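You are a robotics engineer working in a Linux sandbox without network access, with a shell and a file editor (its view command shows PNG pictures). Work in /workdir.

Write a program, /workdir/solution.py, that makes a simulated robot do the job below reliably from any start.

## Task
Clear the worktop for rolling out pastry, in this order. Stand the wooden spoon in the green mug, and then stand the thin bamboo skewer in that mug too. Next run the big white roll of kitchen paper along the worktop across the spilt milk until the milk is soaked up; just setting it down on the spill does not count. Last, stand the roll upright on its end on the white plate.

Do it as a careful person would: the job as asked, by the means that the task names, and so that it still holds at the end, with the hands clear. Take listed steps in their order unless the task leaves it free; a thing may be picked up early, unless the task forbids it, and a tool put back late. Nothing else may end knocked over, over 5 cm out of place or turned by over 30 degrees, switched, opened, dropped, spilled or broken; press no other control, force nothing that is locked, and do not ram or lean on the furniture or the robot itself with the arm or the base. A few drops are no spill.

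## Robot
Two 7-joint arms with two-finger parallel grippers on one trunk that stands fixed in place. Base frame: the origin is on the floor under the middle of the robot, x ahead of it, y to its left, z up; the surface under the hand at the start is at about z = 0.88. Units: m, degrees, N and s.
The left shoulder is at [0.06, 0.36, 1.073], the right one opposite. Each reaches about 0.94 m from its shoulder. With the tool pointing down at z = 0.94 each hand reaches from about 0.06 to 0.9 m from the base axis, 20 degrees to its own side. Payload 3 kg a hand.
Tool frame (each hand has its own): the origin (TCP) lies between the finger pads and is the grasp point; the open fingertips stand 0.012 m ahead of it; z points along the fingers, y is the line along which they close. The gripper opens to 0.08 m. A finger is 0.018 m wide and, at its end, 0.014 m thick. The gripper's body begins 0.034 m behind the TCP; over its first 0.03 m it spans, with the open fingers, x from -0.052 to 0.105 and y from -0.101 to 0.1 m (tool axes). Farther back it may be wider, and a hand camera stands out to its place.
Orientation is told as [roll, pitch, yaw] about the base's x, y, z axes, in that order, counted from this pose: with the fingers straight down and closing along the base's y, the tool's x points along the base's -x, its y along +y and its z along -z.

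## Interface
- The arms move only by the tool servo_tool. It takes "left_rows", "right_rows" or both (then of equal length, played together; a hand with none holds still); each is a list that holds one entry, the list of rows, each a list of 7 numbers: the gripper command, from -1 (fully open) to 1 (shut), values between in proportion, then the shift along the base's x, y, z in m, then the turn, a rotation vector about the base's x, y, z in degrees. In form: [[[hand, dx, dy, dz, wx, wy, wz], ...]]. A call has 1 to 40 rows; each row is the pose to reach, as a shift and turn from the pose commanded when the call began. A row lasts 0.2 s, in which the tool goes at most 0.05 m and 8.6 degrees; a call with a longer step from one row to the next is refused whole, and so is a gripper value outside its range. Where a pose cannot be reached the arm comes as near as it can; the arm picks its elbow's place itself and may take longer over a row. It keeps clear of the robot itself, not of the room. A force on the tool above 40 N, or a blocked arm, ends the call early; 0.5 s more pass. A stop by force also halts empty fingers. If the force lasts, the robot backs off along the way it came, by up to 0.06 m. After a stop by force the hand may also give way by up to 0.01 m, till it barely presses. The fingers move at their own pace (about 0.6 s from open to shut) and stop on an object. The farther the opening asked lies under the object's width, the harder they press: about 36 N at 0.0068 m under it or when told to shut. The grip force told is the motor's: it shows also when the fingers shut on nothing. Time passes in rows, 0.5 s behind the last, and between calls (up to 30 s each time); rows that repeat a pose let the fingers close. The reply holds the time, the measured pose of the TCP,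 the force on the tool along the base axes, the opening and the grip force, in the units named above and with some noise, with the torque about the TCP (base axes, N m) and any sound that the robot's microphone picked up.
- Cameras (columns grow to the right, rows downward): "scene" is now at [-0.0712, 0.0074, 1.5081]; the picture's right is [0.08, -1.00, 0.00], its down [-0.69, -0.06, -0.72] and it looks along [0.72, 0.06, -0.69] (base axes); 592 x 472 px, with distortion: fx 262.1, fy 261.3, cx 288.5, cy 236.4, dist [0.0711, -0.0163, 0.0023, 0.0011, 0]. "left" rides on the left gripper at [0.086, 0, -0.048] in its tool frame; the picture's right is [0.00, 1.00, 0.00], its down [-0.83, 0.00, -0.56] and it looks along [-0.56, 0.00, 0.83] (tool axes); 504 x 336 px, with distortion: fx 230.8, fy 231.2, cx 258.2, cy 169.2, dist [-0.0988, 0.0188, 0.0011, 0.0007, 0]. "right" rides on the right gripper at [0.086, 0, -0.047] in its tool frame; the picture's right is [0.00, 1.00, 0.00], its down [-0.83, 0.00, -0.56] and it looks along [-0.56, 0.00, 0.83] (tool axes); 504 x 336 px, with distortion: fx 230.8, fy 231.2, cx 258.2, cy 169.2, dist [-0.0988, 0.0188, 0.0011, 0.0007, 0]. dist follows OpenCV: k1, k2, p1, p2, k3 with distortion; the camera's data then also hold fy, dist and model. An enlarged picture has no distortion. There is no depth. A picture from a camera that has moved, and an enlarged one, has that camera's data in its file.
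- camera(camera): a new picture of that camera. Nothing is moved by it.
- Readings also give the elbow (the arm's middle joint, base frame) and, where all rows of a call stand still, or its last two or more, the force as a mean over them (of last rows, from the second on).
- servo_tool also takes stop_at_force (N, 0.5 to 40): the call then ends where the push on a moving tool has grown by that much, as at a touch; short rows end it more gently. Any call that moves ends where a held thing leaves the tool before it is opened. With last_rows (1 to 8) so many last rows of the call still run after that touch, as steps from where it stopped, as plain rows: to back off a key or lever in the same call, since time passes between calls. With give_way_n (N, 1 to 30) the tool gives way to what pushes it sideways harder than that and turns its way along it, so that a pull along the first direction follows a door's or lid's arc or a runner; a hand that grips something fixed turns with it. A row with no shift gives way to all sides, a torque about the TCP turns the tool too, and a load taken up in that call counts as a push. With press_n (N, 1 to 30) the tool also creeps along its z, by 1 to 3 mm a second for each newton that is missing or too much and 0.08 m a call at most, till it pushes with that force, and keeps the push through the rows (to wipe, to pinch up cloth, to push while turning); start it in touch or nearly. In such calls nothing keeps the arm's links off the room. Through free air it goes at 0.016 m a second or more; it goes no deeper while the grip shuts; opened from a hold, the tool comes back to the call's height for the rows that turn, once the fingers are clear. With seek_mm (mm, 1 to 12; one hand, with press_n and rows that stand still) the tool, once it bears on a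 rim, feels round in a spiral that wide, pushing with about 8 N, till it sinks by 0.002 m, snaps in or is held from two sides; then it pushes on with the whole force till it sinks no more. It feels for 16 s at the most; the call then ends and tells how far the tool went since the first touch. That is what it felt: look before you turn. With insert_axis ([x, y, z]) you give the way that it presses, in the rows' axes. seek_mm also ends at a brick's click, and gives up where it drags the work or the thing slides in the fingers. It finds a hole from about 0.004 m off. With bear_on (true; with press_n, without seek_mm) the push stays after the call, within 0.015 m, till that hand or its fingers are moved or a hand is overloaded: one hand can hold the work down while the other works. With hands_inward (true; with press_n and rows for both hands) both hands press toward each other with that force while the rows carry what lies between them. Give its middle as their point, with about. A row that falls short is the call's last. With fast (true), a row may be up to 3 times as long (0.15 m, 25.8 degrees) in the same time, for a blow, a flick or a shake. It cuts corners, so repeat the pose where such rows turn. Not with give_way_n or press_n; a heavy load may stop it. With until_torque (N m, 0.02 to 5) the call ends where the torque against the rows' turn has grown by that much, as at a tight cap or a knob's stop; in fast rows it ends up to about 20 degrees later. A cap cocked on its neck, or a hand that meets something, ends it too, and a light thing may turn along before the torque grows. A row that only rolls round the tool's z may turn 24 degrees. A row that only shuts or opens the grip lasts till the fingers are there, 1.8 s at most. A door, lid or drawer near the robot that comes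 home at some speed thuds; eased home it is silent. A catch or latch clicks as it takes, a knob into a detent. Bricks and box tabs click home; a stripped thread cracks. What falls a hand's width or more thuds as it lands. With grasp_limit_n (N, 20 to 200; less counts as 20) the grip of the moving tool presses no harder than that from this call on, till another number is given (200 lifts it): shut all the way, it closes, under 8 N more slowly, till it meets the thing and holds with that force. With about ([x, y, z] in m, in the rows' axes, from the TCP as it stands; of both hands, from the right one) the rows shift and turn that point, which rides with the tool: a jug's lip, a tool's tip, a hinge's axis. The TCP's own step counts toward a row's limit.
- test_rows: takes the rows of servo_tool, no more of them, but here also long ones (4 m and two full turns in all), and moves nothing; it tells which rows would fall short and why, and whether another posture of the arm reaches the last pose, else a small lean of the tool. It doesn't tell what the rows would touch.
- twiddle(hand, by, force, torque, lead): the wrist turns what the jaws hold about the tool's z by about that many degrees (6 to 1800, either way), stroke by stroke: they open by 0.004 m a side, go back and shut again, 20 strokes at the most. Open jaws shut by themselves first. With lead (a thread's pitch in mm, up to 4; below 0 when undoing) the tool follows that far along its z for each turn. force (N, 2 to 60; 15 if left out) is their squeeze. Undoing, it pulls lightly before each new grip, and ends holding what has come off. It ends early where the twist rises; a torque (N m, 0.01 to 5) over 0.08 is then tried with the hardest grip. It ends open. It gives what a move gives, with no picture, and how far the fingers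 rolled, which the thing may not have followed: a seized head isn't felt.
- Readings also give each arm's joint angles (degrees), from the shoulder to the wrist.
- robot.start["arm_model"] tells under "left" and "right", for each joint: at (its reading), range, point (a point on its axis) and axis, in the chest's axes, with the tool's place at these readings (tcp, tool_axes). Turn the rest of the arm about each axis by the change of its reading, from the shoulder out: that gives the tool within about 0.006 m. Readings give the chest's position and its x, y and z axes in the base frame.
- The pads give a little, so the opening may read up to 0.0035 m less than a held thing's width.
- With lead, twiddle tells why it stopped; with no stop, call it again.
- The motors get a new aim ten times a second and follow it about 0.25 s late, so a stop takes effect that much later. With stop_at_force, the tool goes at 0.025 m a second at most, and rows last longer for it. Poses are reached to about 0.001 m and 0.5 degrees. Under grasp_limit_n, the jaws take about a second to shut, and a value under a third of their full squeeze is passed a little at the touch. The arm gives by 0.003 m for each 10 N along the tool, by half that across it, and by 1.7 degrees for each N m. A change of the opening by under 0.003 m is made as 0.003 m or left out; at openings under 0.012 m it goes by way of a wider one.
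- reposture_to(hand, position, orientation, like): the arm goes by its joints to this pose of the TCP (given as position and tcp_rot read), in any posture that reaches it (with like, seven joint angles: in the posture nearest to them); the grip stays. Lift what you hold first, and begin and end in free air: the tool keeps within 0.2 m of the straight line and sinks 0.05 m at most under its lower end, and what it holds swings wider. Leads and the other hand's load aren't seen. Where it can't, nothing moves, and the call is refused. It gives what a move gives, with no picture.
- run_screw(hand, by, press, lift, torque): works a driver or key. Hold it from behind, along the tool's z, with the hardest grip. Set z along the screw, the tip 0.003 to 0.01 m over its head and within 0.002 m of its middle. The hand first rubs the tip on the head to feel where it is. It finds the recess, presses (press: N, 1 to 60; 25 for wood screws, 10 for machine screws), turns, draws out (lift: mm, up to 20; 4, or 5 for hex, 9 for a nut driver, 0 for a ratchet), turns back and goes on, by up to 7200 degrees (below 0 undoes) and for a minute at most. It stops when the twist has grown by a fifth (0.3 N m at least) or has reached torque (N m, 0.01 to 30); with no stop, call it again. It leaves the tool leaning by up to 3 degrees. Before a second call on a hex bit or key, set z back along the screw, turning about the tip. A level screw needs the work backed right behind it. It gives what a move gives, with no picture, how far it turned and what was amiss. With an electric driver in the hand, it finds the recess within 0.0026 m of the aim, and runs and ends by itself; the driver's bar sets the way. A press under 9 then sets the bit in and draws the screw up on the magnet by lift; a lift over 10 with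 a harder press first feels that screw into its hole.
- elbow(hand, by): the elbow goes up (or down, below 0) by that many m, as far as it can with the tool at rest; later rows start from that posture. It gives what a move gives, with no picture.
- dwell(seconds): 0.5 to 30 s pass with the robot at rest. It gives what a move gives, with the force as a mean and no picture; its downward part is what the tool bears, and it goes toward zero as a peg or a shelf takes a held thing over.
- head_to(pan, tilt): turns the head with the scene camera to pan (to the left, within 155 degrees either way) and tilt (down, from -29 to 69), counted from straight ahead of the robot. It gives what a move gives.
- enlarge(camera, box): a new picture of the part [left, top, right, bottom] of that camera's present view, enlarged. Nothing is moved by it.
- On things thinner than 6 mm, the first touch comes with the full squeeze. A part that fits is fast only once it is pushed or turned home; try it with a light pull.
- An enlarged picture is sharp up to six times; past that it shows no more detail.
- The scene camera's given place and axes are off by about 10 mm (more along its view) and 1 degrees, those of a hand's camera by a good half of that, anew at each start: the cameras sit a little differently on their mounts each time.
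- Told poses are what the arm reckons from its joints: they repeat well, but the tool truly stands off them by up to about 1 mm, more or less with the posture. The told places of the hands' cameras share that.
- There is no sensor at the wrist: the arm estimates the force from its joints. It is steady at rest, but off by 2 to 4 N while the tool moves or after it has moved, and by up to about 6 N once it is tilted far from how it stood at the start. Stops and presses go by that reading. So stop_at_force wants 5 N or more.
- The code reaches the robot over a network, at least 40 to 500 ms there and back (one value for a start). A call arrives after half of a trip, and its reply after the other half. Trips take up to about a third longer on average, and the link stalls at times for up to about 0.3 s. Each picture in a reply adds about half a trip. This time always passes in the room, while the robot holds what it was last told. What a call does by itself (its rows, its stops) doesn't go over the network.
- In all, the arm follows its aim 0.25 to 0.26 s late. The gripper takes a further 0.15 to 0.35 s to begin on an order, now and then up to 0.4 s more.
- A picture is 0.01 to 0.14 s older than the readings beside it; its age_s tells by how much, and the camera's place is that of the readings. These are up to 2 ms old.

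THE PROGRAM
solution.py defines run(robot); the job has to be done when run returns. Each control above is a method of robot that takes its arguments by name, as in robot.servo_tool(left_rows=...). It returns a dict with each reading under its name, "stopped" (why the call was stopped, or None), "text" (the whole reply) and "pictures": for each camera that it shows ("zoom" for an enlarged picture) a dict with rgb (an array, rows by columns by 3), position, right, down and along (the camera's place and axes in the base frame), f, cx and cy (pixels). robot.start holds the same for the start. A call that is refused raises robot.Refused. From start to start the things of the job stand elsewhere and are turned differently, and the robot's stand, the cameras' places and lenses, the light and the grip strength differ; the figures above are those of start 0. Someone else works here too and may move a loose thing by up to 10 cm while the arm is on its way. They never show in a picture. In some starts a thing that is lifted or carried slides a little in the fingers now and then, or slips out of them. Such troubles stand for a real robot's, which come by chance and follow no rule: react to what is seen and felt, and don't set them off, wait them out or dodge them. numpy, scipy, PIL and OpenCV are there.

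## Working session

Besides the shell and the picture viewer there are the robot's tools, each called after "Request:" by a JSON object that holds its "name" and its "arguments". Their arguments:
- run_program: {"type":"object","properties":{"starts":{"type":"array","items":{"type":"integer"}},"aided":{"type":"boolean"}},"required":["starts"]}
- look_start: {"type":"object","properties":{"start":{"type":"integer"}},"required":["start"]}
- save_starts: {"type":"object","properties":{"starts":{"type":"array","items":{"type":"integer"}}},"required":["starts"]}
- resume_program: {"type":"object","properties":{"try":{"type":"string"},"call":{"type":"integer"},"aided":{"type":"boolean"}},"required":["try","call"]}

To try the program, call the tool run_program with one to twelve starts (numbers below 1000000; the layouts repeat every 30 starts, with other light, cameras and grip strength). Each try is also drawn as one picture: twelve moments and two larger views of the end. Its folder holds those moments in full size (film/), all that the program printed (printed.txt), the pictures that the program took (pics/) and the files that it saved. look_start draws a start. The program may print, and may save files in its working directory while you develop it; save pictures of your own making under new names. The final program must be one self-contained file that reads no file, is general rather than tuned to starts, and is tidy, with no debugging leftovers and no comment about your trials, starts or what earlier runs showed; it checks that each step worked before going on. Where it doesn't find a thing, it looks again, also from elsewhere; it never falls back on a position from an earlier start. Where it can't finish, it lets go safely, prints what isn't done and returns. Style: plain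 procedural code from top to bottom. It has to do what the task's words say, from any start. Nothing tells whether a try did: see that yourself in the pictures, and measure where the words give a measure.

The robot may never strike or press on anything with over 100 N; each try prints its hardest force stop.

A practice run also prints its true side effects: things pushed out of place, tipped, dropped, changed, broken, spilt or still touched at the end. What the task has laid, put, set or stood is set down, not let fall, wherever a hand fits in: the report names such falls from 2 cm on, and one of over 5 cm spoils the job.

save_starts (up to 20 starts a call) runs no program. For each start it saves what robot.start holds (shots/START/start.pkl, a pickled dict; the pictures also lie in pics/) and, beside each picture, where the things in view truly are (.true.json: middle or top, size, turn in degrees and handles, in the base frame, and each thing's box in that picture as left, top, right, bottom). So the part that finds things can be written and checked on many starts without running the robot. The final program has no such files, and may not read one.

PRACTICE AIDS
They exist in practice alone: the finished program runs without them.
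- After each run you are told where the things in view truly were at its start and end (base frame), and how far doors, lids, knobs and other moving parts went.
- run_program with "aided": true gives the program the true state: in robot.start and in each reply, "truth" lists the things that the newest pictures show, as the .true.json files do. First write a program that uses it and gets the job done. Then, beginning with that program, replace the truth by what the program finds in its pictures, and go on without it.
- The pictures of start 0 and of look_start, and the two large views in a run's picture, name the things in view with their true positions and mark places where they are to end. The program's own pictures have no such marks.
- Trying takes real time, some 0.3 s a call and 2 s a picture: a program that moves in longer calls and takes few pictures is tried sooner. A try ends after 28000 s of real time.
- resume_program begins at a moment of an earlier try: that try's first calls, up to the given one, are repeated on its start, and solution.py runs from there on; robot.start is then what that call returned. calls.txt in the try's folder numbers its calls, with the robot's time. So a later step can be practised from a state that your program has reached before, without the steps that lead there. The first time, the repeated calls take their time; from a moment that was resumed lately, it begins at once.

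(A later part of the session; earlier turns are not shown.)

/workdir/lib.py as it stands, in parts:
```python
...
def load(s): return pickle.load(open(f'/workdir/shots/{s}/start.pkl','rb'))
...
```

Request:
{"name": "run_program", "arguments": {"starts": [169,171,174,175,176,177,178,179,180,181,182,183]}}

```text
start 169: the program ran to its end; ended at 297 s after 173 calls; force stops 0; side effects: none; picture: runs/037_start169/film.png
truly, at the start (base frame, m): wooden spoon middle [0.75, 0.42, 0.888], turned -90.0 degrees; mug middle [0.818, 0.101, 0.927], turned 15.0 degrees; bamboo skewer middle [0.648, 0.467, 0.882], turned 119.0 degrees; kitchen roll middle [0.677, -0.125, 0.995], turned 1.0 degrees; side plate middle [0.69, -0.3, 0.89], turned -90.0 degrees
truly, at the end (base frame, m): wooden spoon middle [0.826, 0.051, 1.012], turned 121.0 degrees; mug middle [0.818, 0.102, 0.927], turned 16.0 degrees; bamboo skewer middle [0.806, 0.062, 0.979], turned 146.0 degrees; kitchen roll middle [0.691, -0.3, 1.001], turned 1.0 degrees; side plate middle [0.69, -0.3, 0.89], turned -90.0 degrees; oven glove middle [0.656, -0.569, 0.894], turned -86.0 degrees; whisk middle [0.835, 0.56, 0.907], turned -87.0 degrees
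truly, parts that move: baking cupboard drawer slides from 0 (shut) to 475 (open) mm: 0 at the start, 0 to 0 on the way, 0 at the end; top tool cabinet drawer slides from 0 (shut) to 475 (open) mm: 0 at the start, 0 to 0 on the way, 0 at the end; oven door turns from 0 (shut) to 88 (open) degrees: -0 at the start, -0 to -0 on the way, -0 at the end
The job is done.

start 171: the program ran to its end; ended at 321 s after 185 calls; force stops 0; side effects: none; picture: runs/037_start171/film.png
truly, at the start (base frame, m): wooden spoon middle [0.648, 0.399, 0.888], turned 84.0 degrees; mug middle [0.79, 0.186, 0.927], turned -5.0 degrees; bamboo skewer middle [0.573, 0.378, 0.882], turned 89.0 degrees; kitchen roll middle [0.668, -0.017, 0.995], turned -101.0 degrees; side plate middle [0.637, -0.227, 0.89], turned -3.0 degrees; loaf tin middle [0.905, -0.095, 0.915], turned 2.0 degrees; pastry brush middle [0.88, -0.195, 0.886], turned -2.0 degrees; teaspoon middle [0.8, 0.36, 0.887], turned -82.0 degrees
truly, at the end (base frame, m): wooden spoon middle [0.801, 0.145, 1.012], turned 125.0 degrees; mug middle [0.79, 0.186, 0.927], turned -5.0 degrees; bamboo skewer middle [0.797, 0.163, 0.98], turned 129.0 degrees; kitchen roll middle [0.637, -0.227, 1.001], turned -101.0 degrees; side plate middle [0.637, -0.227, 0.89], turned -3.0 degrees; oven glove middle [0.606, -0.519, 0.894], turned -86.0 degrees; teaspoon middle [0.8, 0.36, 0.887], turned -82.0 degrees; oven door middle [0.997, -0.412, 1.023], turned to -0.0 degrees (shut 0.0, open 88.0); whisk middle [0.785, 0.61, 0.907], turned -87.0 degrees
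truly, parts that move: oven door turns from 0 (shut) to 88 (open) degrees: -0 at the start, -0 to -0 on the way, -0 at the end; baking cupboard drawer slides from 0 (shut) to 475 (open) mm: 0 at the start, 0 to 0 on the way, 0 at the end
The job is done.

start 174: the program ran to its end; ended at 353 s after 173 calls; force stops 0; side effects: none; picture: runs/037_start174/film.png
truly, at the start (base frame, m): wooden spoon middle [0.605, 0.322, 0.888], turned -69.0 degrees; mug middle [0.806, 0.082, 0.927], turned 82.0 degrees; bamboo skewer middle [0.696, 0.297, 0.882], turned 97.0 degrees; kitchen roll middle [0.649, -0.166, 0.995], turned 5.0 degrees; side plate middle [0.69, -0.35, 0.89], turned -90.0 degrees; teaspoon middle [0.85, 0.26, 0.887], turned -82.0 degrees
truly, at the end (base frame, m): wooden spoon middle [0.826, 0.017, 1.012], turned 118.0 degrees; mug middle [0.806, 0.082, 0.927], turned 82.0 degrees; bamboo skewer middle [0.806, 0.03, 0.977], turned 138.0 degrees; kitchen roll middle [0.69, -0.35, 1.001], turned 8.0 degrees; side plate middle [0.69, -0.35, 0.89], turned -90.0 degrees; whisk middle [0.835, 0.51, 0.907], turned -87.0 degrees
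truly, parts that move: baking cupboard drawer slides from 0 (shut) to 475 (open) mm: 0 at the start, 0 to 0 on the way, 0 at the end; oven door turns from 0 (shut) to 88 (open) degrees: -0 at the start, -0 to -0 on the way, -0 at the end
The job is done.

start 175: the program ran to its end; ended at 288 s after 165 calls; force stops 0; side effects: none; picture: runs/037_start175/film.png
truly, at the start (base frame, m): wooden spoon middle [0.721, 0.32, 0.888], turned 102.0 degrees; mug middle [0.812, 0.064, 0.927], turned -60.0 degrees; bamboo skewer middle [0.628, 0.337, 0.882], turned -77.0 degrees; kitchen roll middle [0.703, -0.127, 0.995], turned 146.0 degrees; side plate middle [0.696, -0.341, 0.89], turned -179.0 degrees
truly, at the end (base frame, m): wooden spoon middle [0.83, 0.035, 1.012], turned 119.0 degrees; mug middle [0.812, 0.064, 0.927], turned -60.0 degrees; bamboo skewer middle [0.805, 0.047, 0.974], turned -51.0 degrees; kitchen roll middle [0.698, -0.343, 1.001], turned 143.0 degrees; side plate middle [0.696, -0.341, 0.89], turned -179.0 degrees; whisk middle [0.835, 0.51, 0.907], turned -87.0 degrees
truly, parts that move: baking cupboard drawer slides from 0 (shut) to 475 (open) mm: 0 at the start, 0 to 0 on the way, 0 at the end; oven door turns from 0 (shut) to 88 (open) degrees: -0 at the start, -0 to -0 on the way, -0 at the end
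The job is done.

start 176: the program ran to its end; ended at 360 s after 198 calls; force stops 0; side effects: none; picture: runs/037_start176/film.png
truly, at the start (base frame, m): wooden spoon middle [0.669, 0.328, 0.888], turned -93.0 degrees; mug middle [0.779, 0.098, 0.927], turned -167.0 degrees; bamboo skewer middle [0.564, 0.328, 0.882], turned -61.0 degrees; kitchen roll middle [0.623, -0.123, 0.995], turned 173.0 degrees; side plate middle [0.64, -0.3, 0.89], turned -90.0 degrees
truly, at the end (base frame, m): wooden spoon middle [0.821, 0.056, 1.012], turned 120.0 degrees; mug middle [0.779, 0.098, 0.927], turned -167.0 degrees; bamboo skewer middle [0.798, 0.068, 0.976], turned 136.0 degrees; kitchen roll middle [0.641, -0.299, 1.001], turned 169.0 degrees; side plate middle [0.64, -0.3, 0.89], turned -90.0 degrees; whisk middle [0.788, 0.56, 0.907], turned -85.0 degrees; teaspoon middle [0.8, 0.31, 0.887], turned -82.0 degrees; oven door middle [0.997, -0.462, 1.023], turned to -0.0 degrees (shut 0.0, open 88.0); oven glove middle [0.606, -0.569, 0.894], turned -86.0 degrees
truly, parts that move: oven door turns from 0 (shut) to 88 (open) degrees: -0 at the start, -0 to -0 on the way, -0 at the end; baking cupboard drawer slides from 0 (shut) to 475 (open) mm: 0 at the start, 0 to 0 on the way, 0 at the end; top tool cabinet drawer slides from 0 (shut) to 475 (open) mm: 0 at the start, 0 to 0 on the way, 0 at the end
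The job is done.

start 177: the program ran to its end; ended at 264 s after 161 calls; force stops 0; side effects: none; picture: runs/037_start177/film.png
truly, at the start (base frame, m): wooden spoon middle [0.733, 0.448, 0.888], turned 85.0 degrees; mug middle [0.817, 0.151, 0.927], turned 89.0 degrees; bamboo skewer middle [0.659, 0.436, 0.882], turned 105.0 degrees; kitchen roll middle [0.703, -0.079, 0.995], turned -68.0 degrees; side plate middle [0.659, -0.274, 0.89], turned -93.0 degrees
truly, at the end (base frame, m): wooden spoon middle [0.845, 0.089, 1.012], turned 122.0 degrees; mug middle [0.817, 0.151, 0.927], turned 89.0 degrees; bamboo skewer middle [0.821, 0.1, 0.976], turned 139.0 degrees; kitchen roll middle [0.658, -0.274, 1.001], turned -66.0 degrees; side plate middle [0.659, -0.274, 0.89], turned -93.0 degrees; oven glove middle [0.657, -0.569, 0.894], turned -86.0 degrees; whisk middle [0.835, 0.56, 0.907], turned -87.0 degrees
truly, parts that move: baking cupboard drawer slides from 0 (shut) to 475 (open) mm: 0 at the start, 0 to 0 on the way, 0 at the end
The job is done.

start 178: the program ran to its end; ended at 318 s after 198 calls; force stops 0; side effects: none; picture: runs/037_start178/film.png
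truly, at the start (base frame, m): wooden spoon middle [0.737, 0.481, 0.888], turned -95.0 degrees; mug middle [0.818, 0.11, 0.927], turned -13.0 degrees; bamboo skewer middle [0.644, 0.38, 0.882], turned -123.0 degrees; kitchen roll middle [0.653, -0.216, 0.995], turned 14.0 degrees; side plate middle [0.886, -0.394, 0.89], turned 95.0 degrees
truly, at the end (base frame, m): wooden spoon middle [0.825, 0.068, 1.012], turned 120.0 degrees; mug middle [0.818, 0.11, 0.927], turned -13.0 degrees; bamboo skewer middle [0.827, 0.091, 0.978], turned -87.0 degrees; kitchen roll middle [0.886, -0.395, 1.001], turned 10.0 degrees; side plate middle [0.886, -0.394, 0.89], turned 95.0 degrees; oven glove middle [0.656, -0.569, 0.894], turned -86.0 degrees; whisk middle [0.835, 0.56, 0.907], turned -87.0 degrees
truly, parts that move: top tool cabinet drawer slides from 0 (shut) to 475 (open) mm: 0 at the start, 0 to 0 on the way, 0 at the end; baking cupboard drawer slides from 0 (shut) to 475 (open) mm: 0 at the start, 0 to 0 on the way, 0 at the end; second tool cabinet drawer slides from 0 (shut) to 475 (open) mm: 0 at the start, 0 to 0 on the way, 0 at the end; oven door turns from 0 (shut) to 88 (open) degrees: -0 at the start, -0 to -0 on the way, -0 at the end; oven temperature dial turns from 0 (shut) to 270 (open) degrees: 0 at the start, 0 to 0 on the way, 0 at the end; oven timer dial turns from 0 (shut) to 270 (open) degrees: 0 at the start, 0 to 0 on the way, 0 at the end
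The job is done.

start 179: the program ran to its end; ended at 342 s after 209 calls; force stops 0; side effects: none; picture: runs/037_start179/film.png
truly, at the start (base frame, m): wooden spoon middle [0.559, 0.415, 0.888], turned 75.0 degrees; mug middle [0.775, 0.12, 0.927], turned 112.0 degrees; bamboo skewer middle [0.58, 0.2, 0.882], turned -163.0 degrees; kitchen roll middle [0.575, -0.074, 0.995], turned -29.0 degrees; side plate middle [0.635, -0.277, 0.89], turned 90.0 degrees; loaf tin middle [0.905, -0.145, 0.915], turned 2.0 degrees; pastry brush middle [0.88, -0.245, 0.886], turned -2.0 degrees
truly, at the end (base frame, m): wooden spoon middle [0.808, 0.059, 1.012], turned 122.0 degrees; mug middle [0.774, 0.12, 0.927], turned 114.0 degrees; bamboo skewer middle [0.783, 0.07, 0.976], turned -43.0 degrees; kitchen roll middle [0.635, -0.281, 1.001], turned -22.0 degrees; side plate middle [0.635, -0.277, 0.89], turned 90.0 degrees; whisk middle [0.785, 0.56, 0.907], turned -87.0 degrees; teaspoon middle [0.8, 0.31, 0.887], turned -82.0 degrees; oven door middle [0.997, -0.462, 1.023], turned to -0.0 degrees (shut 0.0, open 88.0); oven glove middle [0.606, -0.569, 0.894], turned -86.0 degrees
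truly, parts that move: oven door turns from 0 (shut) to 88 (open) degrees: -0 at the start, -0 to -0 on the way, -0 at the end; baking cupboard drawer slides from 0 (shut) to 475 (open) mm: 0 at the start, 0 to 0 on the way, 0 at the end
The job is done.

start 180: the program ran to its end; ended at 300 s after 163 calls; force stops 0; side effects: none; picture: runs/037_start180/film.png
truly, at the start (base frame, m): wooden spoon middle [0.739, 0.461, 0.888], turned 98.0 degrees; mug middle [0.835, 0.082, 0.927], turned 179.0 degrees; bamboo skewer middle [0.604, 0.513, 0.882], turned -86.0 degrees; kitchen roll middle [0.632, -0.077, 0.995], turned -128.0 degrees; side plate middle [0.69, -0.3, 0.89], turned -90.0 degrees
truly, at the end (base frame, m): wooden spoon middle [0.877, 0.036, 1.012], turned 117.0 degrees; mug middle [0.835, 0.082, 0.927], turned 179.0 degrees; bamboo skewer middle [0.861, 0.048, 0.983], turned -27.0 degrees; kitchen roll middle [0.691, -0.3, 1.001], turned -128.0 degrees; side plate middle [0.69, -0.3, 0.89], turned -90.0 degrees; oven glove middle [0.657, -0.569, 0.894], turned -86.0 degrees; whisk middle [0.835, 0.56, 0.907], turned -87.0 degrees
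truly, parts that move: baking cupboard drawer slides from 0 (shut) to 475 (open) mm: 0 at the start, 0 to 0 on the way, 0 at the end; oven door turns from 0 (shut) to 88 (open) degrees: -0 at the start, -0 to -0 on the way, -0 at the end
The job is done.

start 181: the program ran to its end; ended at 290 s after 163 calls; force stops 0; side effects: none; picture: runs/037_start181/film.png
truly, at the start (base frame, m): wooden spoon middle [0.601, 0.543, 0.888], turned -145.0 degrees; mug middle [0.801, 0.113, 0.927], turned -98.0 degrees; bamboo skewer middle [0.572, 0.326, 0.882], turned 80.0 degrees; kitchen roll middle [0.578, -0.075, 0.995], turned -151.0 degrees; side plate middle [0.64, -0.3, 0.89], turned -90.0 degrees
truly, at the end (base frame, m): wooden spoon middle [0.832, 0.088, 1.012], turned 123.0 degrees; mug middle [0.801, 0.113, 0.927], turned -98.0 degrees; bamboo skewer middle [0.812, 0.097, 0.979], turned 153.0 degrees; kitchen roll middle [0.641, -0.299, 1.001], turned -152.0 degrees; side plate middle [0.64, -0.3, 0.89], turned -90.0 degrees; whisk middle [0.785, 0.56, 0.907], turned -87.0 degrees; oven door middle [0.997, -0.461, 1.023], turned to -0.0 degrees (shut 0.0, open 88.0); teaspoon middle [0.8, 0.31, 0.887], turned -82.0 degrees; oven glove middle [0.607, -0.569, 0.894], turned -86.0 degrees
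truly, parts that move: oven door turns from 0 (shut) to 88 (open) degrees: -0 at the start, -0 to -0 on the way, -0 at the end; top tool cabinet drawer slides from 0 (shut) to 475 (open) mm: 0 at the start, 0 to 0 on the way, 0 at the end; second tool cabinet drawer slides from 0 (shut) to 475 (open) mm: 0 at the start, 0 to 0 on the way, 0 at the end; baking cupboard drawer slides from 0 (shut) to 475 (open) mm: 0 at the start, 0 to 0 on the way, 0 at the end
The job is done.

start 182: the program ran to its end; ended at 312 s after 197 calls; force stops 0; side effects: none; picture: runs/037_start182/film.png
truly, at the start (base frame, m): wooden spoon middle [0.688, 0.407, 0.888], turned -98.0 degrees; mug middle [0.768, 0.172, 0.927], turned 39.0 degrees; bamboo skewer middle [0.545, 0.349, 0.882], turned -64.0 degrees; kitchen roll middle [0.575, -0.029, 0.995], turned 18.0 degrees; side plate middle [0.644, -0.22, 0.89], turned -86.0 degrees
truly, at the end (base frame, m): wooden spoon middle [0.781, 0.116, 1.012], turned 123.0 degrees; mug middle [0.768, 0.172, 0.927], turned 39.0 degrees; bamboo skewer middle [0.778, 0.136, 0.983], turned 87.0 degrees; kitchen roll middle [0.645, -0.22, 1.001], turned 19.0 degrees; side plate middle [0.644, -0.22, 0.89], turned -86.0 degrees; oven glove middle [0.606, -0.519, 0.894], turned -86.0 degrees; teaspoon middle [0.8, 0.36, 0.887], turned -82.0 degrees; oven door middle [0.997, -0.412, 1.023], turned to -0.0 degrees (shut 0.0, open 88.0); whisk middle [0.785, 0.61, 0.907], turned -87.0 degrees
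truly, parts that move: oven door turns from 0 (shut) to 88 (open) degrees: -0 at the start, -0 to -0 on the way, -0 at the end; baking cupboard drawer slides from 0 (shut) to 475 (open) mm: 0 at the start, 0 to 0 on the way, 0 at the end
The job is done.

start 183: the program ran to its end; ended at 273 s after 161 calls; force stops 0; side effects: none; picture: runs/037_start183/film.png
truly, at the start (base frame, m): wooden spoon middle [0.695, 0.352, 0.888], turned -97.0 degrees; mug middle [0.821, 0.078, 0.927], turned -129.0 degrees; bamboo skewer middle [0.599, 0.325, 0.882], turned 79.0 degrees; kitchen roll middle [0.604, -0.1, 0.995], turned -102.0 degrees; side plate middle [0.69, -0.3, 0.89], turned -90.0 degrees
truly, at the end (base frame, m): wooden spoon middle [0.861, 0.049, 1.012], turned 122.0 degrees; mug middle [0.821, 0.078, 0.927], turned -129.0 degrees; bamboo skewer middle [0.836, 0.06, 0.972], turned 129.0 degrees; kitchen roll middle [0.69, -0.298, 1.001], turned -99.0 degrees; side plate middle [0.69, -0.3, 0.89], turned -90.0 degrees; oven glove middle [0.656, -0.569, 0.894], turned -86.0 degrees; whisk middle [0.835, 0.56, 0.907], turned -87.0 degrees
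truly, parts that move: baking cupboard drawer slides from 0 (shut) to 475 (open) mm: 0 at the start, 0 to 0 on the way, 0 at the end; oven door turns from 0 (shut) to 88 (open) degrees: -0 at the start, -0 to -0 on the way, -0 at the end
The job is done.
```

```bash
cd /workdir && cat dev/ends.py; python3 dev/ends.py 037; ls runs/037_start169; head -5 runs/037_start169/calls.txt; for d in runs/037_start*; do echo "$d: $(grep -c -i 'left the tool' $d/calls.txt) $(grep -c -i -E 'thud|out of reach|blocked' $d/calls.txt)"; done
```

```text
import sys,glob,cv2,numpy as np,json
sys.path.insert(0,'/workdir')
from lib import *
ims=[]
for d in sorted(glob.glob(f'/workdir/runs/{sys.argv[1]}_start*')):
    p=loadpic(d+'/pics/000_scene.png'); fs=sorted(glob.glob(d+'/film/*.png'))
    uv=project(p,np.array([0.70,-0.04,0.96])).astype(int)
    im=cv2.imread(fs[-1]); k=im.shape[1]/p['rgb'].shape[1]
    c=im[int(k*(uv[1]-62)):int(k*(uv[1]+52)),int(k*(uv[0]-105)):int(k*(uv[0]+115))]
    c=cv2.resize(c,(440,228),interpolation=cv2.INTER_CUBIC); c=(255*(c/255.)**0.75).astype(np.uint8)
    cv2.putText(c,d.split('start')[-1],(3,16),0,.6,(0,255,255),2); ims.append(c)
cv2.imwrite('/tmp/m.png',grid(ims,3))
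calls.txt
film
film.png
pics
printed.txt
solution.py
1 0.1 s enlarge
2 0.3 s enlarge
3 2.3 s servo_tool
4 2.5 s camera
5 5.5 s servo_tool
runs/037_start169: 0 0
runs/037_start171: 0 0
runs/037_start174: 0 0
runs/037_start175: 0 0
runs/037_start176: 0 0
runs/037_start177: 0 0
runs/037_start178: 0 0
runs/037_start179: 0 0
runs/037_start180: 0 0
runs/037_start181: 0 0
runs/037_start182: 0 0
runs/037_start183: 0 0
```

View /tmp/m.png

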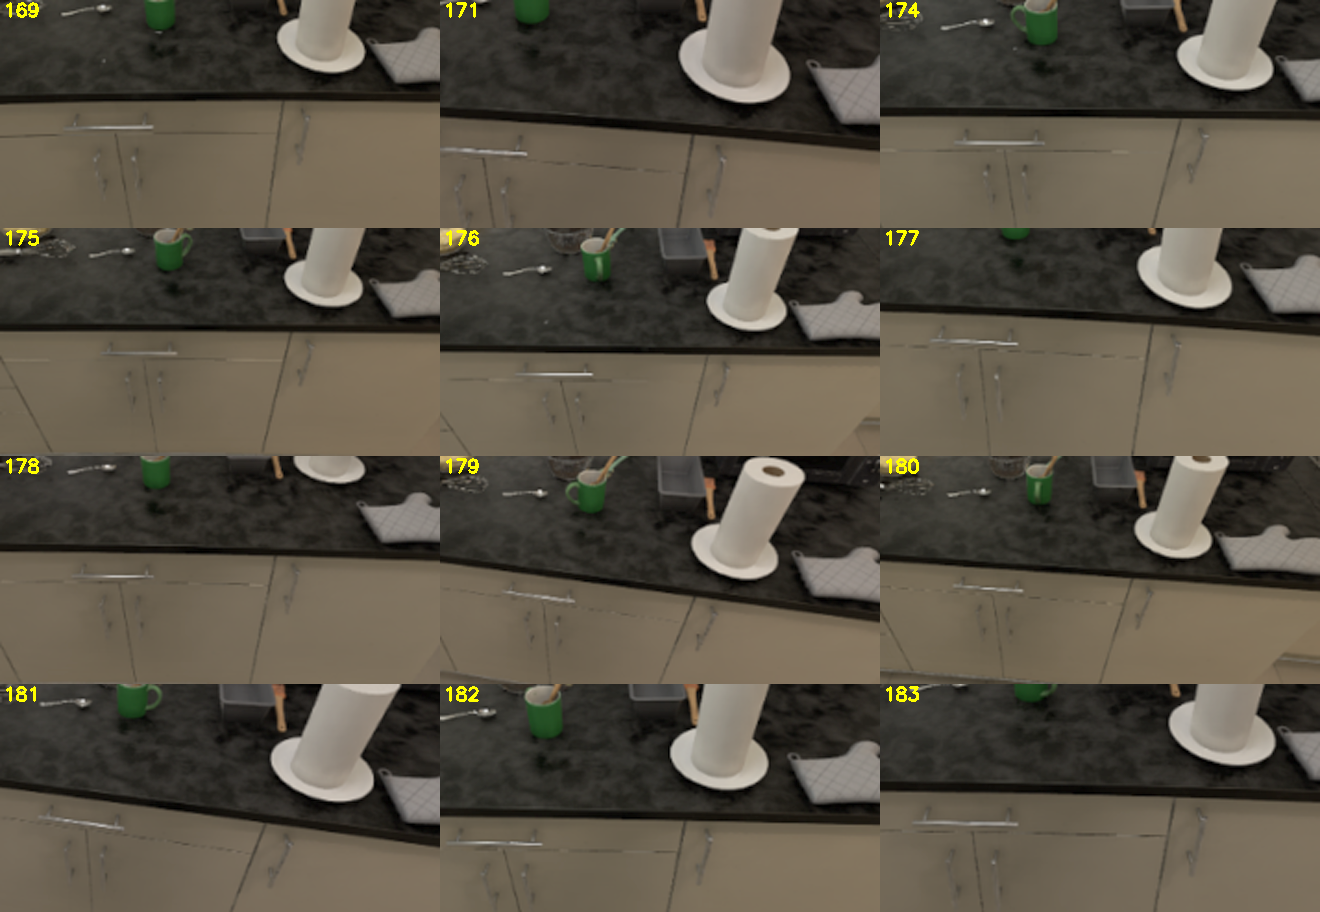

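```bash
cd /workdir && sed -n 1,400p runs/037_start179/calls.txt | awk '{print $4}' | sort | uniq -c; grep -v -E 'servo_tool$|enlarge$|camera$' runs/037_start*/calls.txt | head -30; ls runs/037_start179/pics | head -8; ls runs/037_start179/pics | wc -l; cat dev/zoomat.py
```

```text
     55 camera
     42 enlarge
    112 servo_tool
000_left.json
000_left.png
000_right.json
000_right.png
000_scene.json
000_scene.png
001_zoom.json
001_zoom.png
200
import sys,glob,cv2
sys.path.insert(0,'/workdir')
from lib import grid
ims=[]
for a in sys.argv[2:]:
    run,s,t=a.split(':'); d=f'/workdir/runs/{run}_start{s}'; t=float(t)
    calls=[l.split() for l in open(d+'/calls.txt')]; calls=[(float(c[1]),c[3]) for c in calls if len(c)>3 and c[0].isdigit()]
    zooms=sorted(glob.glob(d+'/pics/*_zoom.png')); idx=[i for i,c in enumerate(calls) if c[1]=='enlarge']
    i=next(i for i,c in enumerate(calls) if c[0]>=t-0.051 and c[1]=='enlarge')
    im=cv2.imread(zooms[idx.index(i)]); cv2.putText(im,a,(3,14),0,.5,(0,255,255),1); ims.append(im)
cv2.imwrite('/tmp/m.png',grid(ims,int(sys.argv[1])))
```

```bash
cd /workdir && cat > dev/picks.py <<'E'
import sys,glob,json
for d in sorted(glob.glob(f'/workdir/runs/{sys.argv[1]}_start*')):
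    calls=[l.split() for l in open(d+'/calls.txt')]; times=[float(c[1]) for c in calls if len(c)>3 and c[3] in('camera','enlarge')]
    files=sorted(f for f in glob.glob(d+'/pics/*.json') if not f.split('/')[-1].startswith('000') and 'true' not in f)
    out=[]
    for t,f in zip(times,files):
        j=json.load(open(f)); p=j['position']
        if f.endswith('left.json') and p[2]<0.99: out.append('pick@%d(%.2f,%.2f)'%(t,p[0],p[1]))
        if (f.endswith('left.json') or f.endswith('right.json')) and 1.195<p[2]<1.22 and t>120: out.append('roll'+f[-10:-5][-4:]+'@%d'%t)
    print(d.split('start')[-1], len(times),len(files),' '.join(out))
E
python3 dev/picks.py 037
```

```text
169 78 78 pick@68(0.74,0.58) pick@139(0.72,0.33) pick@153(0.71,0.40) rollleft@205 rollight@268
171 84 84 pick@73(0.63,0.25) pick@137(0.57,0.23) pick@177(0.61,0.27) rollleft@231 rollight@289
174 80 80 pick@78(0.55,0.47) pick@96(0.57,0.38) pick@175(0.71,0.15) rollight@243 rollight@313
175 75 75 pick@73(0.75,0.17) pick@138(0.66,0.19) rollight@195 rollight@257
176 91 91 pick@74(0.68,0.48) pick@90(0.73,0.54) pick@126(0.73,0.55) pick@198(0.49,0.46) rollleft@262 rollight@326
177 75 75 pick@70(0.72,0.29) pick@130(0.70,0.29) rollleft@181 rollight@236
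178 90 90 pick@68(0.74,0.63) pick@136(0.56,0.25) rollight@188 rollleft@247 rollight@288
179 97 97 pick@73(0.52,0.27) pick@107(0.51,0.26) pick@166(0.44,0.16) pick@198(0.45,0.32) rollleft@253 rollight@310
180 73 73 pick@78(0.76,0.31) pick@147(0.61,0.36) rollleft@204 rollight@267
181 73 73 pick@73(0.73,0.63) pick@147(0.55,0.17) rollleft@201 rollight@261
182 89 89 pick@68(0.70,0.56) pick@131(0.48,0.49) pick@144(0.52,0.44) pick@169(0.53,0.44) rollleft@223 rollight@286
183 75 75 pick@69(0.71,0.51) pick@136(0.57,0.18) rollleft@188 rollight@243
```

```bash
cd /workdir && python3 - <<'E'
import glob,cv2,sys,numpy as np
sys.path.insert(0,'.')
from lib import grid
ims=[]
for s,ts in ((169,(133,142)),(171,(131,160)),(174,(70,84)),(176,(68,80,112)),(179,(66,95,160,186)),(182,(125,135,156))):
    d=f'runs/037_start{s}'
    calls=[l.split() for l in open(d+'/calls.txt')]; calls=[(float(c[1]),c[3]) for c in calls if len(c)>3 and c[0].isdigit()]
    zooms=sorted(glob.glob(d+'/pics/*_zoom.png')); idx=[i for i,c in enumerate(calls) if c[1]=='enlarge']
    print(s,[calls[i][0] for i in idx if 55<calls[i][0]<215])
E
```

```text
169 [60.9, 92.2, 92.6, 96.4, 96.8, 101.2, 113.8, 114.4, 132.2, 141.9, 146.6, 169.1, 169.4, 173.6, 173.9, 178.2, 186.9, 187.4, 197.9, 198.4, 205.4, 212.4]
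171 [66.2, 88.8, 89.3, 93.0, 93.5, 98.2, 111.1, 112.0, 129.9, 159.2, 160.1, 161.3, 169.7, 192.1, 192.7, 196.8, 197.3, 202.0, 210.3, 211.2]
174 [70.2, 82.5, 88.6, 119.7, 120.9, 125.9, 127.1, 132.7, 146.1, 147.9, 166.7, 193.4, 194.7, 199.9, 201.2, 206.7]
176 [66.2, 77.6, 83.1, 110.9, 112.1, 113.6, 118.7, 151.3, 152.1, 156.4, 157.2, 161.9, 175.5, 176.7, 190.8]
179 [65.5, 91.5, 92.2, 93.0, 100.7, 122.3, 122.7, 126.7, 127.1, 131.4, 143.7, 144.3, 159.0, 184.9, 185.5, 186.3, 191.8]
182 [60.5, 91.1, 91.3, 94.7, 94.9, 99.0, 111.0, 111.4, 124.3, 133.7, 138.2, 158.2, 158.6, 159.0, 162.7, 188.8, 189.0, 192.8, 193.0, 197.2, 205.5, 205.9]
```

```bash
cd /workdir && python3 dev/zoomat.py 5 037:169:132.2 037:169:141.9 037:171:129.9 037:171:161.3 037:174:70.2 037:174:82.5 037:176:66.2 037:176:77.6 037:176:113.6 037:179:65.5 037:179:93.0 037:179:159 037:179:186.3 037:182:124.3 037:182:159.0 && python3 -c "
import cv2; im=cv2.imread('/tmp/m.png'); cv2.imwrite('/tmp/m.png',cv2.resize(im,None,fx=0.62,fy=0.62,interpolation=cv2.INTER_AREA))"
```

```text
(no output)
```

View /tmp/m.png

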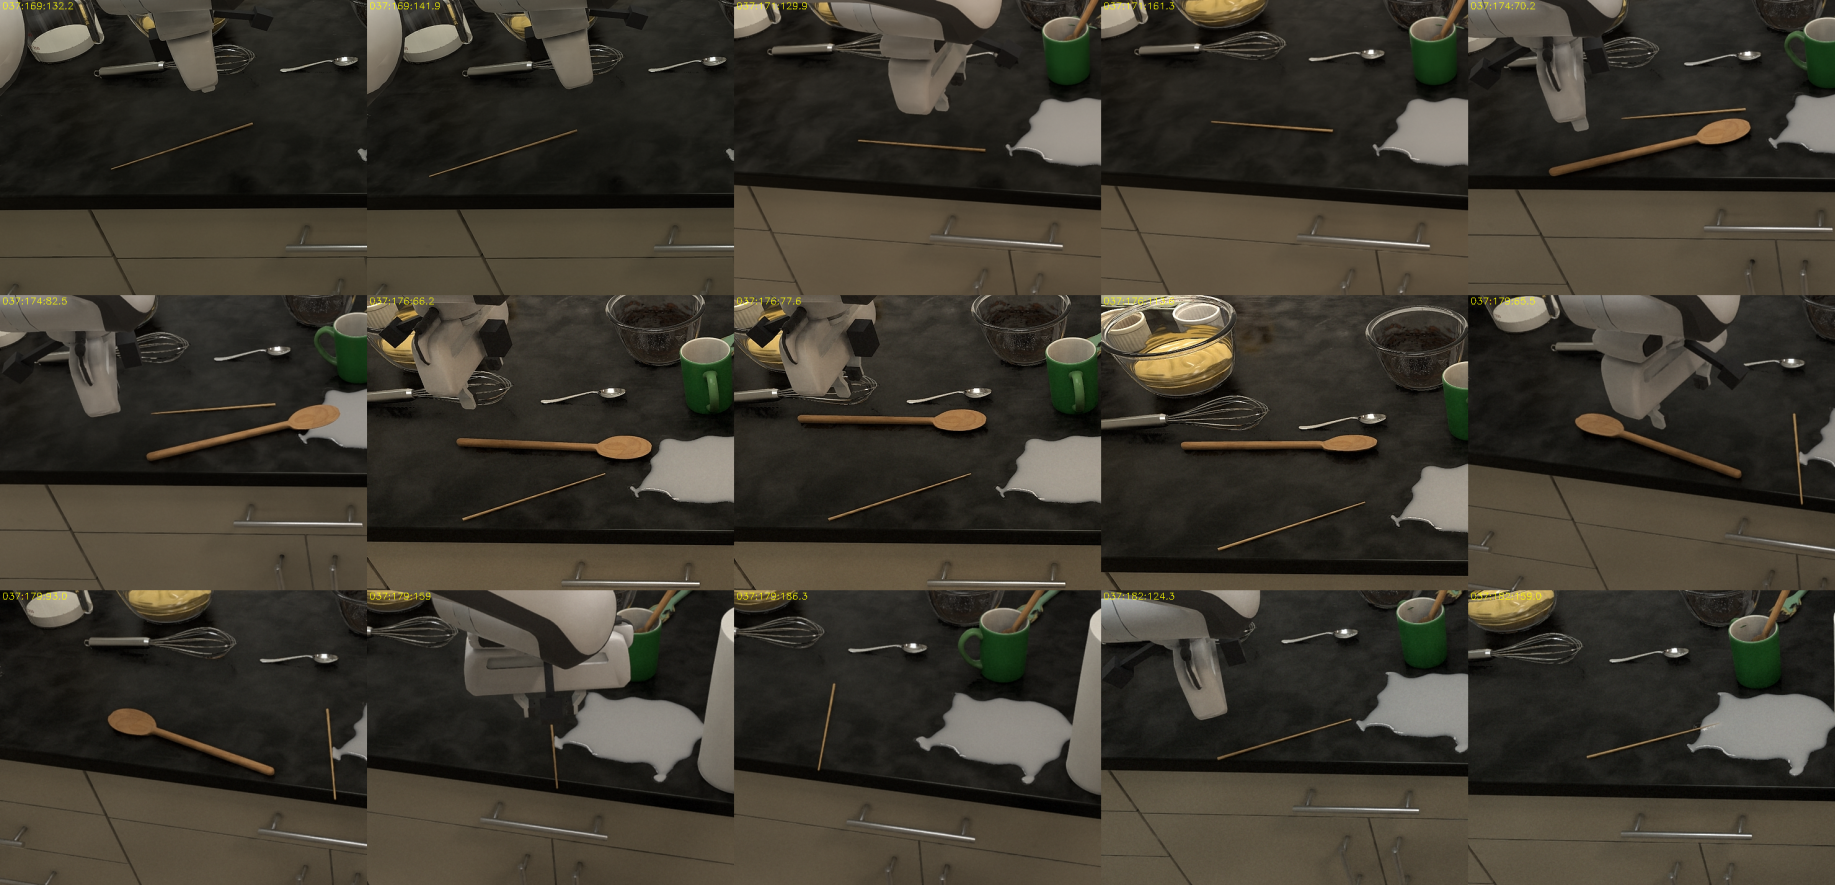

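Request:
{"name": "run_program", "arguments": {"starts": [184,185,186,187,188,189,190,191,192,193,194,198]}}

```text
start 184: the program ran to its end; ended at 325 s after 160 calls; force stops 0; side effects: none; picture: runs/038_start184/film.png
truly, at the start (base frame, m): wooden spoon middle [0.591, 0.406, 0.888], turned 97.0 degrees; mug middle [0.844, -0.043, 0.927], turned 50.0 degrees; bamboo skewer middle [0.687, 0.249, 0.882], turned -74.0 degrees; kitchen roll middle [0.617, -0.135, 0.995], turned -27.0 degrees; side plate middle [0.69, -0.35, 0.89], turned -90.0 degrees
truly, at the end (base frame, m): wooden spoon middle [0.85, -0.105, 1.012], turned 112.0 degrees; mug middle [0.843, -0.043, 0.927], turned 50.0 degrees; bamboo skewer middle [0.831, -0.091, 0.978], turned 132.0 degrees; kitchen roll middle [0.69, -0.352, 1.001], turned -28.0 degrees; side plate middle [0.69, -0.35, 0.89], turned -90.0 degrees; whisk middle [0.835, 0.51, 0.907], turned -87.0 degrees
truly, parts that move: baking cupboard drawer slides from 0 (shut) to 475 (open) mm: 0 at the start, 0 to 0 on the way, 0 at the end; oven door turns from 0 (shut) to 88 (open) degrees: -0 at the start, -0 to -0 on the way, -0 at the end
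The job is done.

start 185: the program ran to its end; ended at 279 s after 159 calls; force stops 0; side effects: none; picture: runs/038_start185/film.png
truly, at the start (base frame, m): wooden spoon middle [0.693, 0.371, 0.888], turned 93.0 degrees; mug middle [0.883, 0.032, 0.927], turned 5.0 degrees; bamboo skewer middle [0.599, 0.507, 0.882], turned -82.0 degrees; kitchen roll middle [0.663, -0.071, 0.995], turned -150.0 degrees; side plate middle [0.662, -0.292, 0.89], turned -8.0 degrees; loaf tin middle [0.955, -0.145, 0.915], turned 2.0 degrees
truly, at the end (base frame, m): wooden spoon middle [0.886, -0.016, 1.012], turned 117.0 degrees; mug middle [0.883, 0.033, 0.927], turned 5.0 degrees; bamboo skewer middle [0.863, -0.003, 0.977], turned -49.0 degrees; kitchen roll middle [0.661, -0.291, 1.001], turned -151.0 degrees; side plate middle [0.662, -0.292, 0.89], turned -8.0 degrees; oven glove middle [0.657, -0.569, 0.894], turned -86.0 degrees; whisk middle [0.835, 0.56, 0.907], turned -87.0 degrees
truly, parts that move: baking cupboard drawer slides from 0 (shut) to 475 (open) mm: 0 at the start, 0 to 0 on the way, 0 at the end
The job is done.

start 186: the program ran to its end; ended at 320 s after 171 calls; force stops 0; side effects: none; picture: runs/038_start186/film.png
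truly, at the start (base frame, m): wooden spoon middle [0.629, 0.568, 0.888], turned 96.0 degrees; mug middle [0.817, 0.107, 0.927], turned 75.0 degrees; bamboo skewer middle [0.56, 0.278, 0.882], turned 94.0 degrees; kitchen roll middle [0.644, -0.062, 0.995], turned 47.0 degrees; side plate middle [0.69, -0.3, 0.89], turned -90.0 degrees
truly, at the end (base frame, m): wooden spoon middle [0.839, 0.046, 1.012], turned 120.0 degrees; mug middle [0.816, 0.107, 0.927], turned 75.0 degrees; bamboo skewer middle [0.82, 0.055, 0.98], turned 150.0 degrees; kitchen roll middle [0.69, -0.299, 1.001], turned 50.0 degrees; side plate middle [0.69, -0.3, 0.89], turned -90.0 degrees; oven glove middle [0.656, -0.569, 0.894], turned -86.0 degrees; whisk middle [0.835, 0.56, 0.907], turned -87.0 degrees
truly, parts that move: baking cupboard drawer slides from 0 (shut) to 475 (open) mm: 0 at the start, 0 to 0 on the way, 0 at the end; top tool cabinet drawer slides from 0 (shut) to 475 (open) mm: 0 at the start, 0 to 0 on the way, 0 at the end; oven door turns from 0 (shut) to 88 (open) degrees: -0 at the start, -0 to -0 on the way, -0 at the end
The job is done.

start 187: the program ran to its end; ended at 315 s after 167 calls; force stops 0; side effects: none; picture: runs/038_start187/film.png
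truly, at the start (base frame, m): wooden spoon middle [0.693, 0.414, 0.888], turned -88.0 degrees; mug middle [0.978, 0.366, 0.927], turned -41.0 degrees; bamboo skewer middle [0.587, 0.25, 0.882], turned -97.0 degrees; kitchen roll middle [0.679, -0.105, 0.995], turned -169.0 degrees; side plate middle [0.69, -0.3, 0.89], turned -90.0 degrees
truly, at the end (base frame, m): wooden spoon middle [1.003, 0.343, 1.012], turned 138.0 degrees; mug middle [0.978, 0.366, 0.927], turned -41.0 degrees; bamboo skewer middle [0.979, 0.348, 0.978], turned -16.0 degrees; kitchen roll middle [0.689, -0.299, 1.001], turned -169.0 degrees; side plate middle [0.69, -0.3, 0.89], turned -90.0 degrees; oven glove middle [0.657, -0.569, 0.894], turned -86.0 degrees; whisk middle [0.835, 0.56, 0.907], turned -87.0 degrees
truly, parts that move: baking cupboard drawer slides from 0 (shut) to 475 (open) mm: 0 at the start, 0 to 0 on the way, 0 at the end; top tool cabinet drawer slides from 0 (shut) to 475 (open) mm: 0 at the start, 0 to 0 on the way, 0 at the end; oven door turns from 0 (shut) to 88 (open) degrees: -0 at the start, -0 to -0 on the way, -0 at the end
The job is done.

start 188: the program ran to its end; ended at 382 s after 191 calls; force stops 0; side effects: none; picture: runs/038_start188/film.png
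truly, at the start (base frame, m): wooden spoon middle [0.701, 0.517, 0.888], turned 87.0 degrees; mug middle [0.821, 0.104, 0.927], turned 176.0 degrees; bamboo skewer middle [0.624, 0.261, 0.882], turned 34.0 degrees; kitchen roll middle [0.713, -0.09, 0.995], turned 28.0 degrees; side plate middle [0.69, -0.3, 0.89], turned -90.0 degrees
truly, at the end (base frame, m): wooden spoon middle [0.867, 0.059, 1.012], turned 122.0 degrees; mug middle [0.821, 0.104, 0.927], turned 176.0 degrees; bamboo skewer middle [0.842, 0.07, 0.974], turned 132.0 degrees; kitchen roll middle [0.689, -0.302, 1.001], turned 21.0 degrees; side plate middle [0.69, -0.3, 0.89], turned -90.0 degrees; oven glove middle [0.656, -0.569, 0.894], turned -86.0 degrees; whisk middle [0.835, 0.56, 0.907], turned -87.0 degrees
truly, parts that move: baking cupboard drawer slides from 0 (shut) to 475 (open) mm: 0 at the start, 0 to 0 on the way, 0 at the end; top tool cabinet drawer slides from 0 (shut) to 475 (open) mm: 0 at the start, 0 to 0 on the way, 0 at the end; oven door turns from 0 (shut) to 88 (open) degrees: -0 at the start, -0 to -0 on the way, -0 at the end
The job is done.

start 189: the program ran to its end; ended at 327 s after 202 calls; force stops 0; side effects: none; picture: runs/038_start189/film.png
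truly, at the start (base frame, m): wooden spoon middle [0.726, 0.387, 0.888], turned -86.0 degrees; mug middle [0.84, 0.152, 0.927], turned -90.0 degrees; bamboo skewer middle [0.673, 0.503, 0.882], turned 90.0 degrees; kitchen roll middle [0.737, -0.081, 0.995], turned -99.0 degrees; side plate middle [0.69, -0.3, 0.89], turned -90.0 degrees
truly, at the end (base frame, m): wooden spoon middle [0.872, 0.13, 1.012], turned 128.0 degrees; mug middle [0.84, 0.152, 0.927], turned -90.0 degrees; bamboo skewer middle [0.806, 0.178, 0.978], turned -62.0 degrees; kitchen roll middle [0.688, -0.298, 1.001], turned -99.0 degrees; side plate middle [0.69, -0.3, 0.89], turned -90.0 degrees; oven glove middle [0.657, -0.569, 0.894], turned -86.0 degrees; whisk middle [0.835, 0.56, 0.907], turned -87.0 degrees
truly, parts that move: baking cupboard drawer slides from 0 (shut) to 475 (open) mm: 0 at the start, 0 to 0 on the way, 0 at the end; top tool cabinet drawer slides from 0 (shut) to 475 (open) mm: 0 at the start, 0 to 0 on the way, 0 at the end; second tool cabinet drawer slides from 0 (shut) to 475 (open) mm: 0 at the start, 0 to 0 on the way, 0 at the end; oven door turns from 0 (shut) to 88 (open) degrees: -0 at the start, -0 to -0 on the way, -0 at the end
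The job is done.

start 190: the program ran to its end; ended at 335 s after 171 calls; force stops 0; side effects: none; picture: runs/038_start190/film.png
truly, at the start (base frame, m): wooden spoon middle [0.672, 0.357, 0.888], turned -64.0 degrees; mug middle [0.84, 0.102, 0.927], turned -90.0 degrees; bamboo skewer middle [0.665, 0.154, 0.882], turned 24.0 degrees; kitchen roll middle [0.71, -0.125, 0.995], turned 20.0 degrees; side plate middle [0.69, -0.35, 0.89], turned -90.0 degrees
truly, at the end (base frame, m): wooden spoon middle [0.869, 0.077, 1.012], turned 123.0 degrees; mug middle [0.84, 0.102, 0.927], turned -90.0 degrees; bamboo skewer middle [0.868, 0.099, 0.98], turned 95.0 degrees; kitchen roll middle [0.691, -0.35, 1.001], turned 21.0 degrees; side plate middle [0.69, -0.35, 0.89], turned -90.0 degrees; whisk middle [0.835, 0.51, 0.907], turned -87.0 degrees
truly, parts that move: baking cupboard drawer slides from 0 (shut) to 475 (open) mm: 0 at the start, 0 to 0 on the way, 0 at the end; top tool cabinet drawer slides from 0 (shut) to 475 (open) mm: 0 at the start, 0 to 0 on the way, 0 at the end; oven door turns from 0 (shut) to 88 (open) degrees: -0 at the start, -0 to -0 on the way, -0 at the end
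The job is done.

start 191: the program ran to its end; ended at 285 s after 175 calls; force stops 0; side effects: none; picture: runs/038_start191/film.png
truly, at the start (base frame, m): wooden spoon middle [0.661, 0.372, 0.888], turned -101.0 degrees; mug middle [0.789, 0.015, 0.927], turned -121.0 degrees; bamboo skewer middle [0.661, 0.195, 0.882], turned -2.0 degrees; kitchen roll middle [0.692, -0.133, 0.995], turned 92.0 degrees; side plate middle [0.594, -0.323, 0.89], turned -174.0 degrees; teaspoon middle [0.8, 0.26, 0.887], turned -82.0 degrees
truly, at the end (base frame, m): wooden spoon middle [0.819, -0.018, 1.012], turned 113.0 degrees; mug middle [0.789, 0.015, 0.927], turned -121.0 degrees; bamboo skewer middle [0.796, -0.004, 0.975], turned 126.0 degrees; kitchen roll middle [0.596, -0.323, 1.001], turned 91.0 degrees; side plate middle [0.594, -0.323, 0.89], turned -174.0 degrees; whisk middle [0.785, 0.51, 0.907], turned -87.0 degrees; oven door middle [0.997, -0.512, 1.023], turned to -0.0 degrees (shut 0.0, open 88.0); teaspoon middle [0.8, 0.26, 0.887], turned -82.0 degrees
truly, parts that move: oven door turns from 0 (shut) to 88 (open) degrees: -0 at the start, -0 to -0 on the way, -0 at the end; baking cupboard drawer slides from 0 (shut) to 475 (open) mm: 0 at the start, 0 to 0 on the way, 0 at the end; top tool cabinet drawer slides from 0 (shut) to 475 (open) mm: 0 at the start, 0 to 0 on the way, 0 at the end
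The job is done.

start 192: the program ran to its end; ended at 257 s after 158 calls; force stops 0; side effects: none; picture: runs/038_start192/film.png
truly, at the start (base frame, m): wooden spoon middle [0.649, 0.471, 0.888], turned 87.0 degrees; mug middle [0.782, 0.176, 0.927], turned -65.0 degrees; bamboo skewer middle [0.537, 0.37, 0.882], turned 87.0 degrees; kitchen roll middle [0.607, -0.048, 0.995], turned 148.0 degrees; side plate middle [0.578, -0.243, 0.89], turned -177.0 degrees; loaf tin middle [0.905, -0.095, 0.915], turned 2.0 degrees; pastry brush middle [0.88, -0.195, 0.886], turned -2.0 degrees
truly, at the end (base frame, m): wooden spoon middle [0.804, 0.149, 1.012], turned 125.0 degrees; mug middle [0.782, 0.176, 0.927], turned -65.0 degrees; bamboo skewer middle [0.801, 0.168, 0.983], turned 93.0 degrees; kitchen roll middle [0.577, -0.242, 1.001], turned 148.0 degrees; side plate middle [0.578, -0.243, 0.89], turned -177.0 degrees; oven glove middle [0.607, -0.519, 0.894], turned -86.0 degrees; teaspoon middle [0.8, 0.36, 0.887], turned -82.0 degrees; oven door middle [0.997, -0.411, 1.023], turned to -0.0 degrees (shut 0.0, open 88.0); whisk middle [0.785, 0.61, 0.907], turned -87.0 degrees
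truly, parts that move: oven door turns from 0 (shut) to 88 (open) degrees: -0 at the start, -0 to -0 on the way, -0 at the end; baking cupboard drawer slides from 0 (shut) to 475 (open) mm: 0 at the start, 0 to 0 on the way, 0 at the end
The job is done.

start 193: the program ran to its end; ended at 285 s after 170 calls; force stops 0; side effects: none; picture: runs/038_start193/film.png
truly, at the start (base frame, m): wooden spoon middle [0.713, 0.438, 0.888], turned -89.0 degrees; mug middle [0.817, 0.102, 0.927], turned -172.0 degrees; bamboo skewer middle [0.629, 0.343, 0.882], turned -79.0 degrees; kitchen roll middle [0.612, -0.09, 0.995], turned -84.0 degrees; side plate middle [0.69, -0.3, 0.89], turned -90.0 degrees
truly, at the end (base frame, m): wooden spoon middle [0.857, 0.058, 1.012], turned 119.0 degrees; mug middle [0.817, 0.102, 0.927], turned -172.0 degrees; bamboo skewer middle [0.837, 0.071, 0.979], turned -38.0 degrees; kitchen roll middle [0.688, -0.3, 1.001], turned -83.0 degrees; side plate middle [0.69, -0.3, 0.89], turned -90.0 degrees; oven glove middle [0.657, -0.569, 0.894], turned -86.0 degrees; whisk middle [0.835, 0.56, 0.907], turned -87.0 degrees
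truly, parts that move: baking cupboard drawer slides from 0 (shut) to 475 (open) mm: 0 at the start, 0 to 0 on the way, 0 at the end; top tool cabinet drawer slides from 0 (shut) to 475 (open) mm: 0 at the start, 0 to 0 on the way, 0 at the end; oven door turns from 0 (shut) to 88 (open) degrees: -0 at the start, -0 to -0 on the way, -0 at the end
The job is done.

start 194: the program ran to its end; ended at 302 s after 174 calls; force stops 0; side effects: none; picture: runs/038_start194/film.png
truly, at the start (base frame, m): wooden spoon middle [0.75, 0.42, 0.888], turned -90.0 degrees; mug middle [0.826, 0.09, 0.927], turned 107.0 degrees; bamboo skewer middle [0.658, 0.448, 0.882], turned 83.0 degrees; kitchen roll middle [0.689, -0.065, 0.995], turned 83.0 degrees; side plate middle [0.69, -0.3, 0.89], turned -90.0 degrees
truly, at the end (base frame, m): wooden spoon middle [0.856, 0.028, 1.012], turned 119.0 degrees; mug middle [0.826, 0.09, 0.927], turned 107.0 degrees; bamboo skewer middle [0.832, 0.04, 0.976], turned 132.0 degrees; kitchen roll middle [0.69, -0.3, 1.001], turned 85.0 degrees; side plate middle [0.69, -0.3, 0.89], turned -90.0 degrees; oven glove middle [0.656, -0.569, 0.894], turned -86.0 degrees; whisk middle [0.835, 0.56, 0.907], turned -87.0 degrees
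truly, parts that move: baking cupboard drawer slides from 0 (shut) to 475 (open) mm: 0 at the start, 0 to 0 on the way, 0 at the end; top tool cabinet drawer slides from 0 (shut) to 475 (open) mm: 0 at the start, 0 to 0 on the way, 0 at the end; oven door turns from 0 (shut) to 88 (open) degrees: -0 at the start, -0 to -0 on the way, -0 at the end
The job is done.

start 198: the program ran to its end; ended at 259 s after 159 calls; force stops 0; side effects: none; picture: runs/038_start198/film.png
truly, at the start (base frame, m): wooden spoon middle [0.696, 0.312, 0.888], turned 90.0 degrees; mug middle [0.888, -0.01, 0.927], turned -89.0 degrees; bamboo skewer middle [0.598, 0.41, 0.882], turned 66.0 degrees; kitchen roll middle [0.605, -0.112, 0.995], turned 28.0 degrees; side plate middle [0.69, -0.35, 0.89], turned -90.0 degrees
truly, at the end (base frame, m): wooden spoon middle [0.912, -0.039, 1.012], turned 114.0 degrees; mug middle [0.888, -0.01, 0.927], turned -89.0 degrees; bamboo skewer middle [0.888, -0.025, 0.972], turned 122.0 degrees; kitchen roll middle [0.693, -0.35, 1.001], turned 28.0 degrees; side plate middle [0.69, -0.35, 0.89], turned -90.0 degrees; whisk middle [0.835, 0.51, 0.907], turned -87.0 degrees
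truly, parts that move: baking cupboard drawer slides from 0 (shut) to 475 (open) mm: 0 at the start, 0 to 0 on the way, 0 at the end; oven door turns from 0 (shut) to 88 (open) degrees: -0 at the start, -0 to -0 on the way, -0 at the end
The job is done.
```

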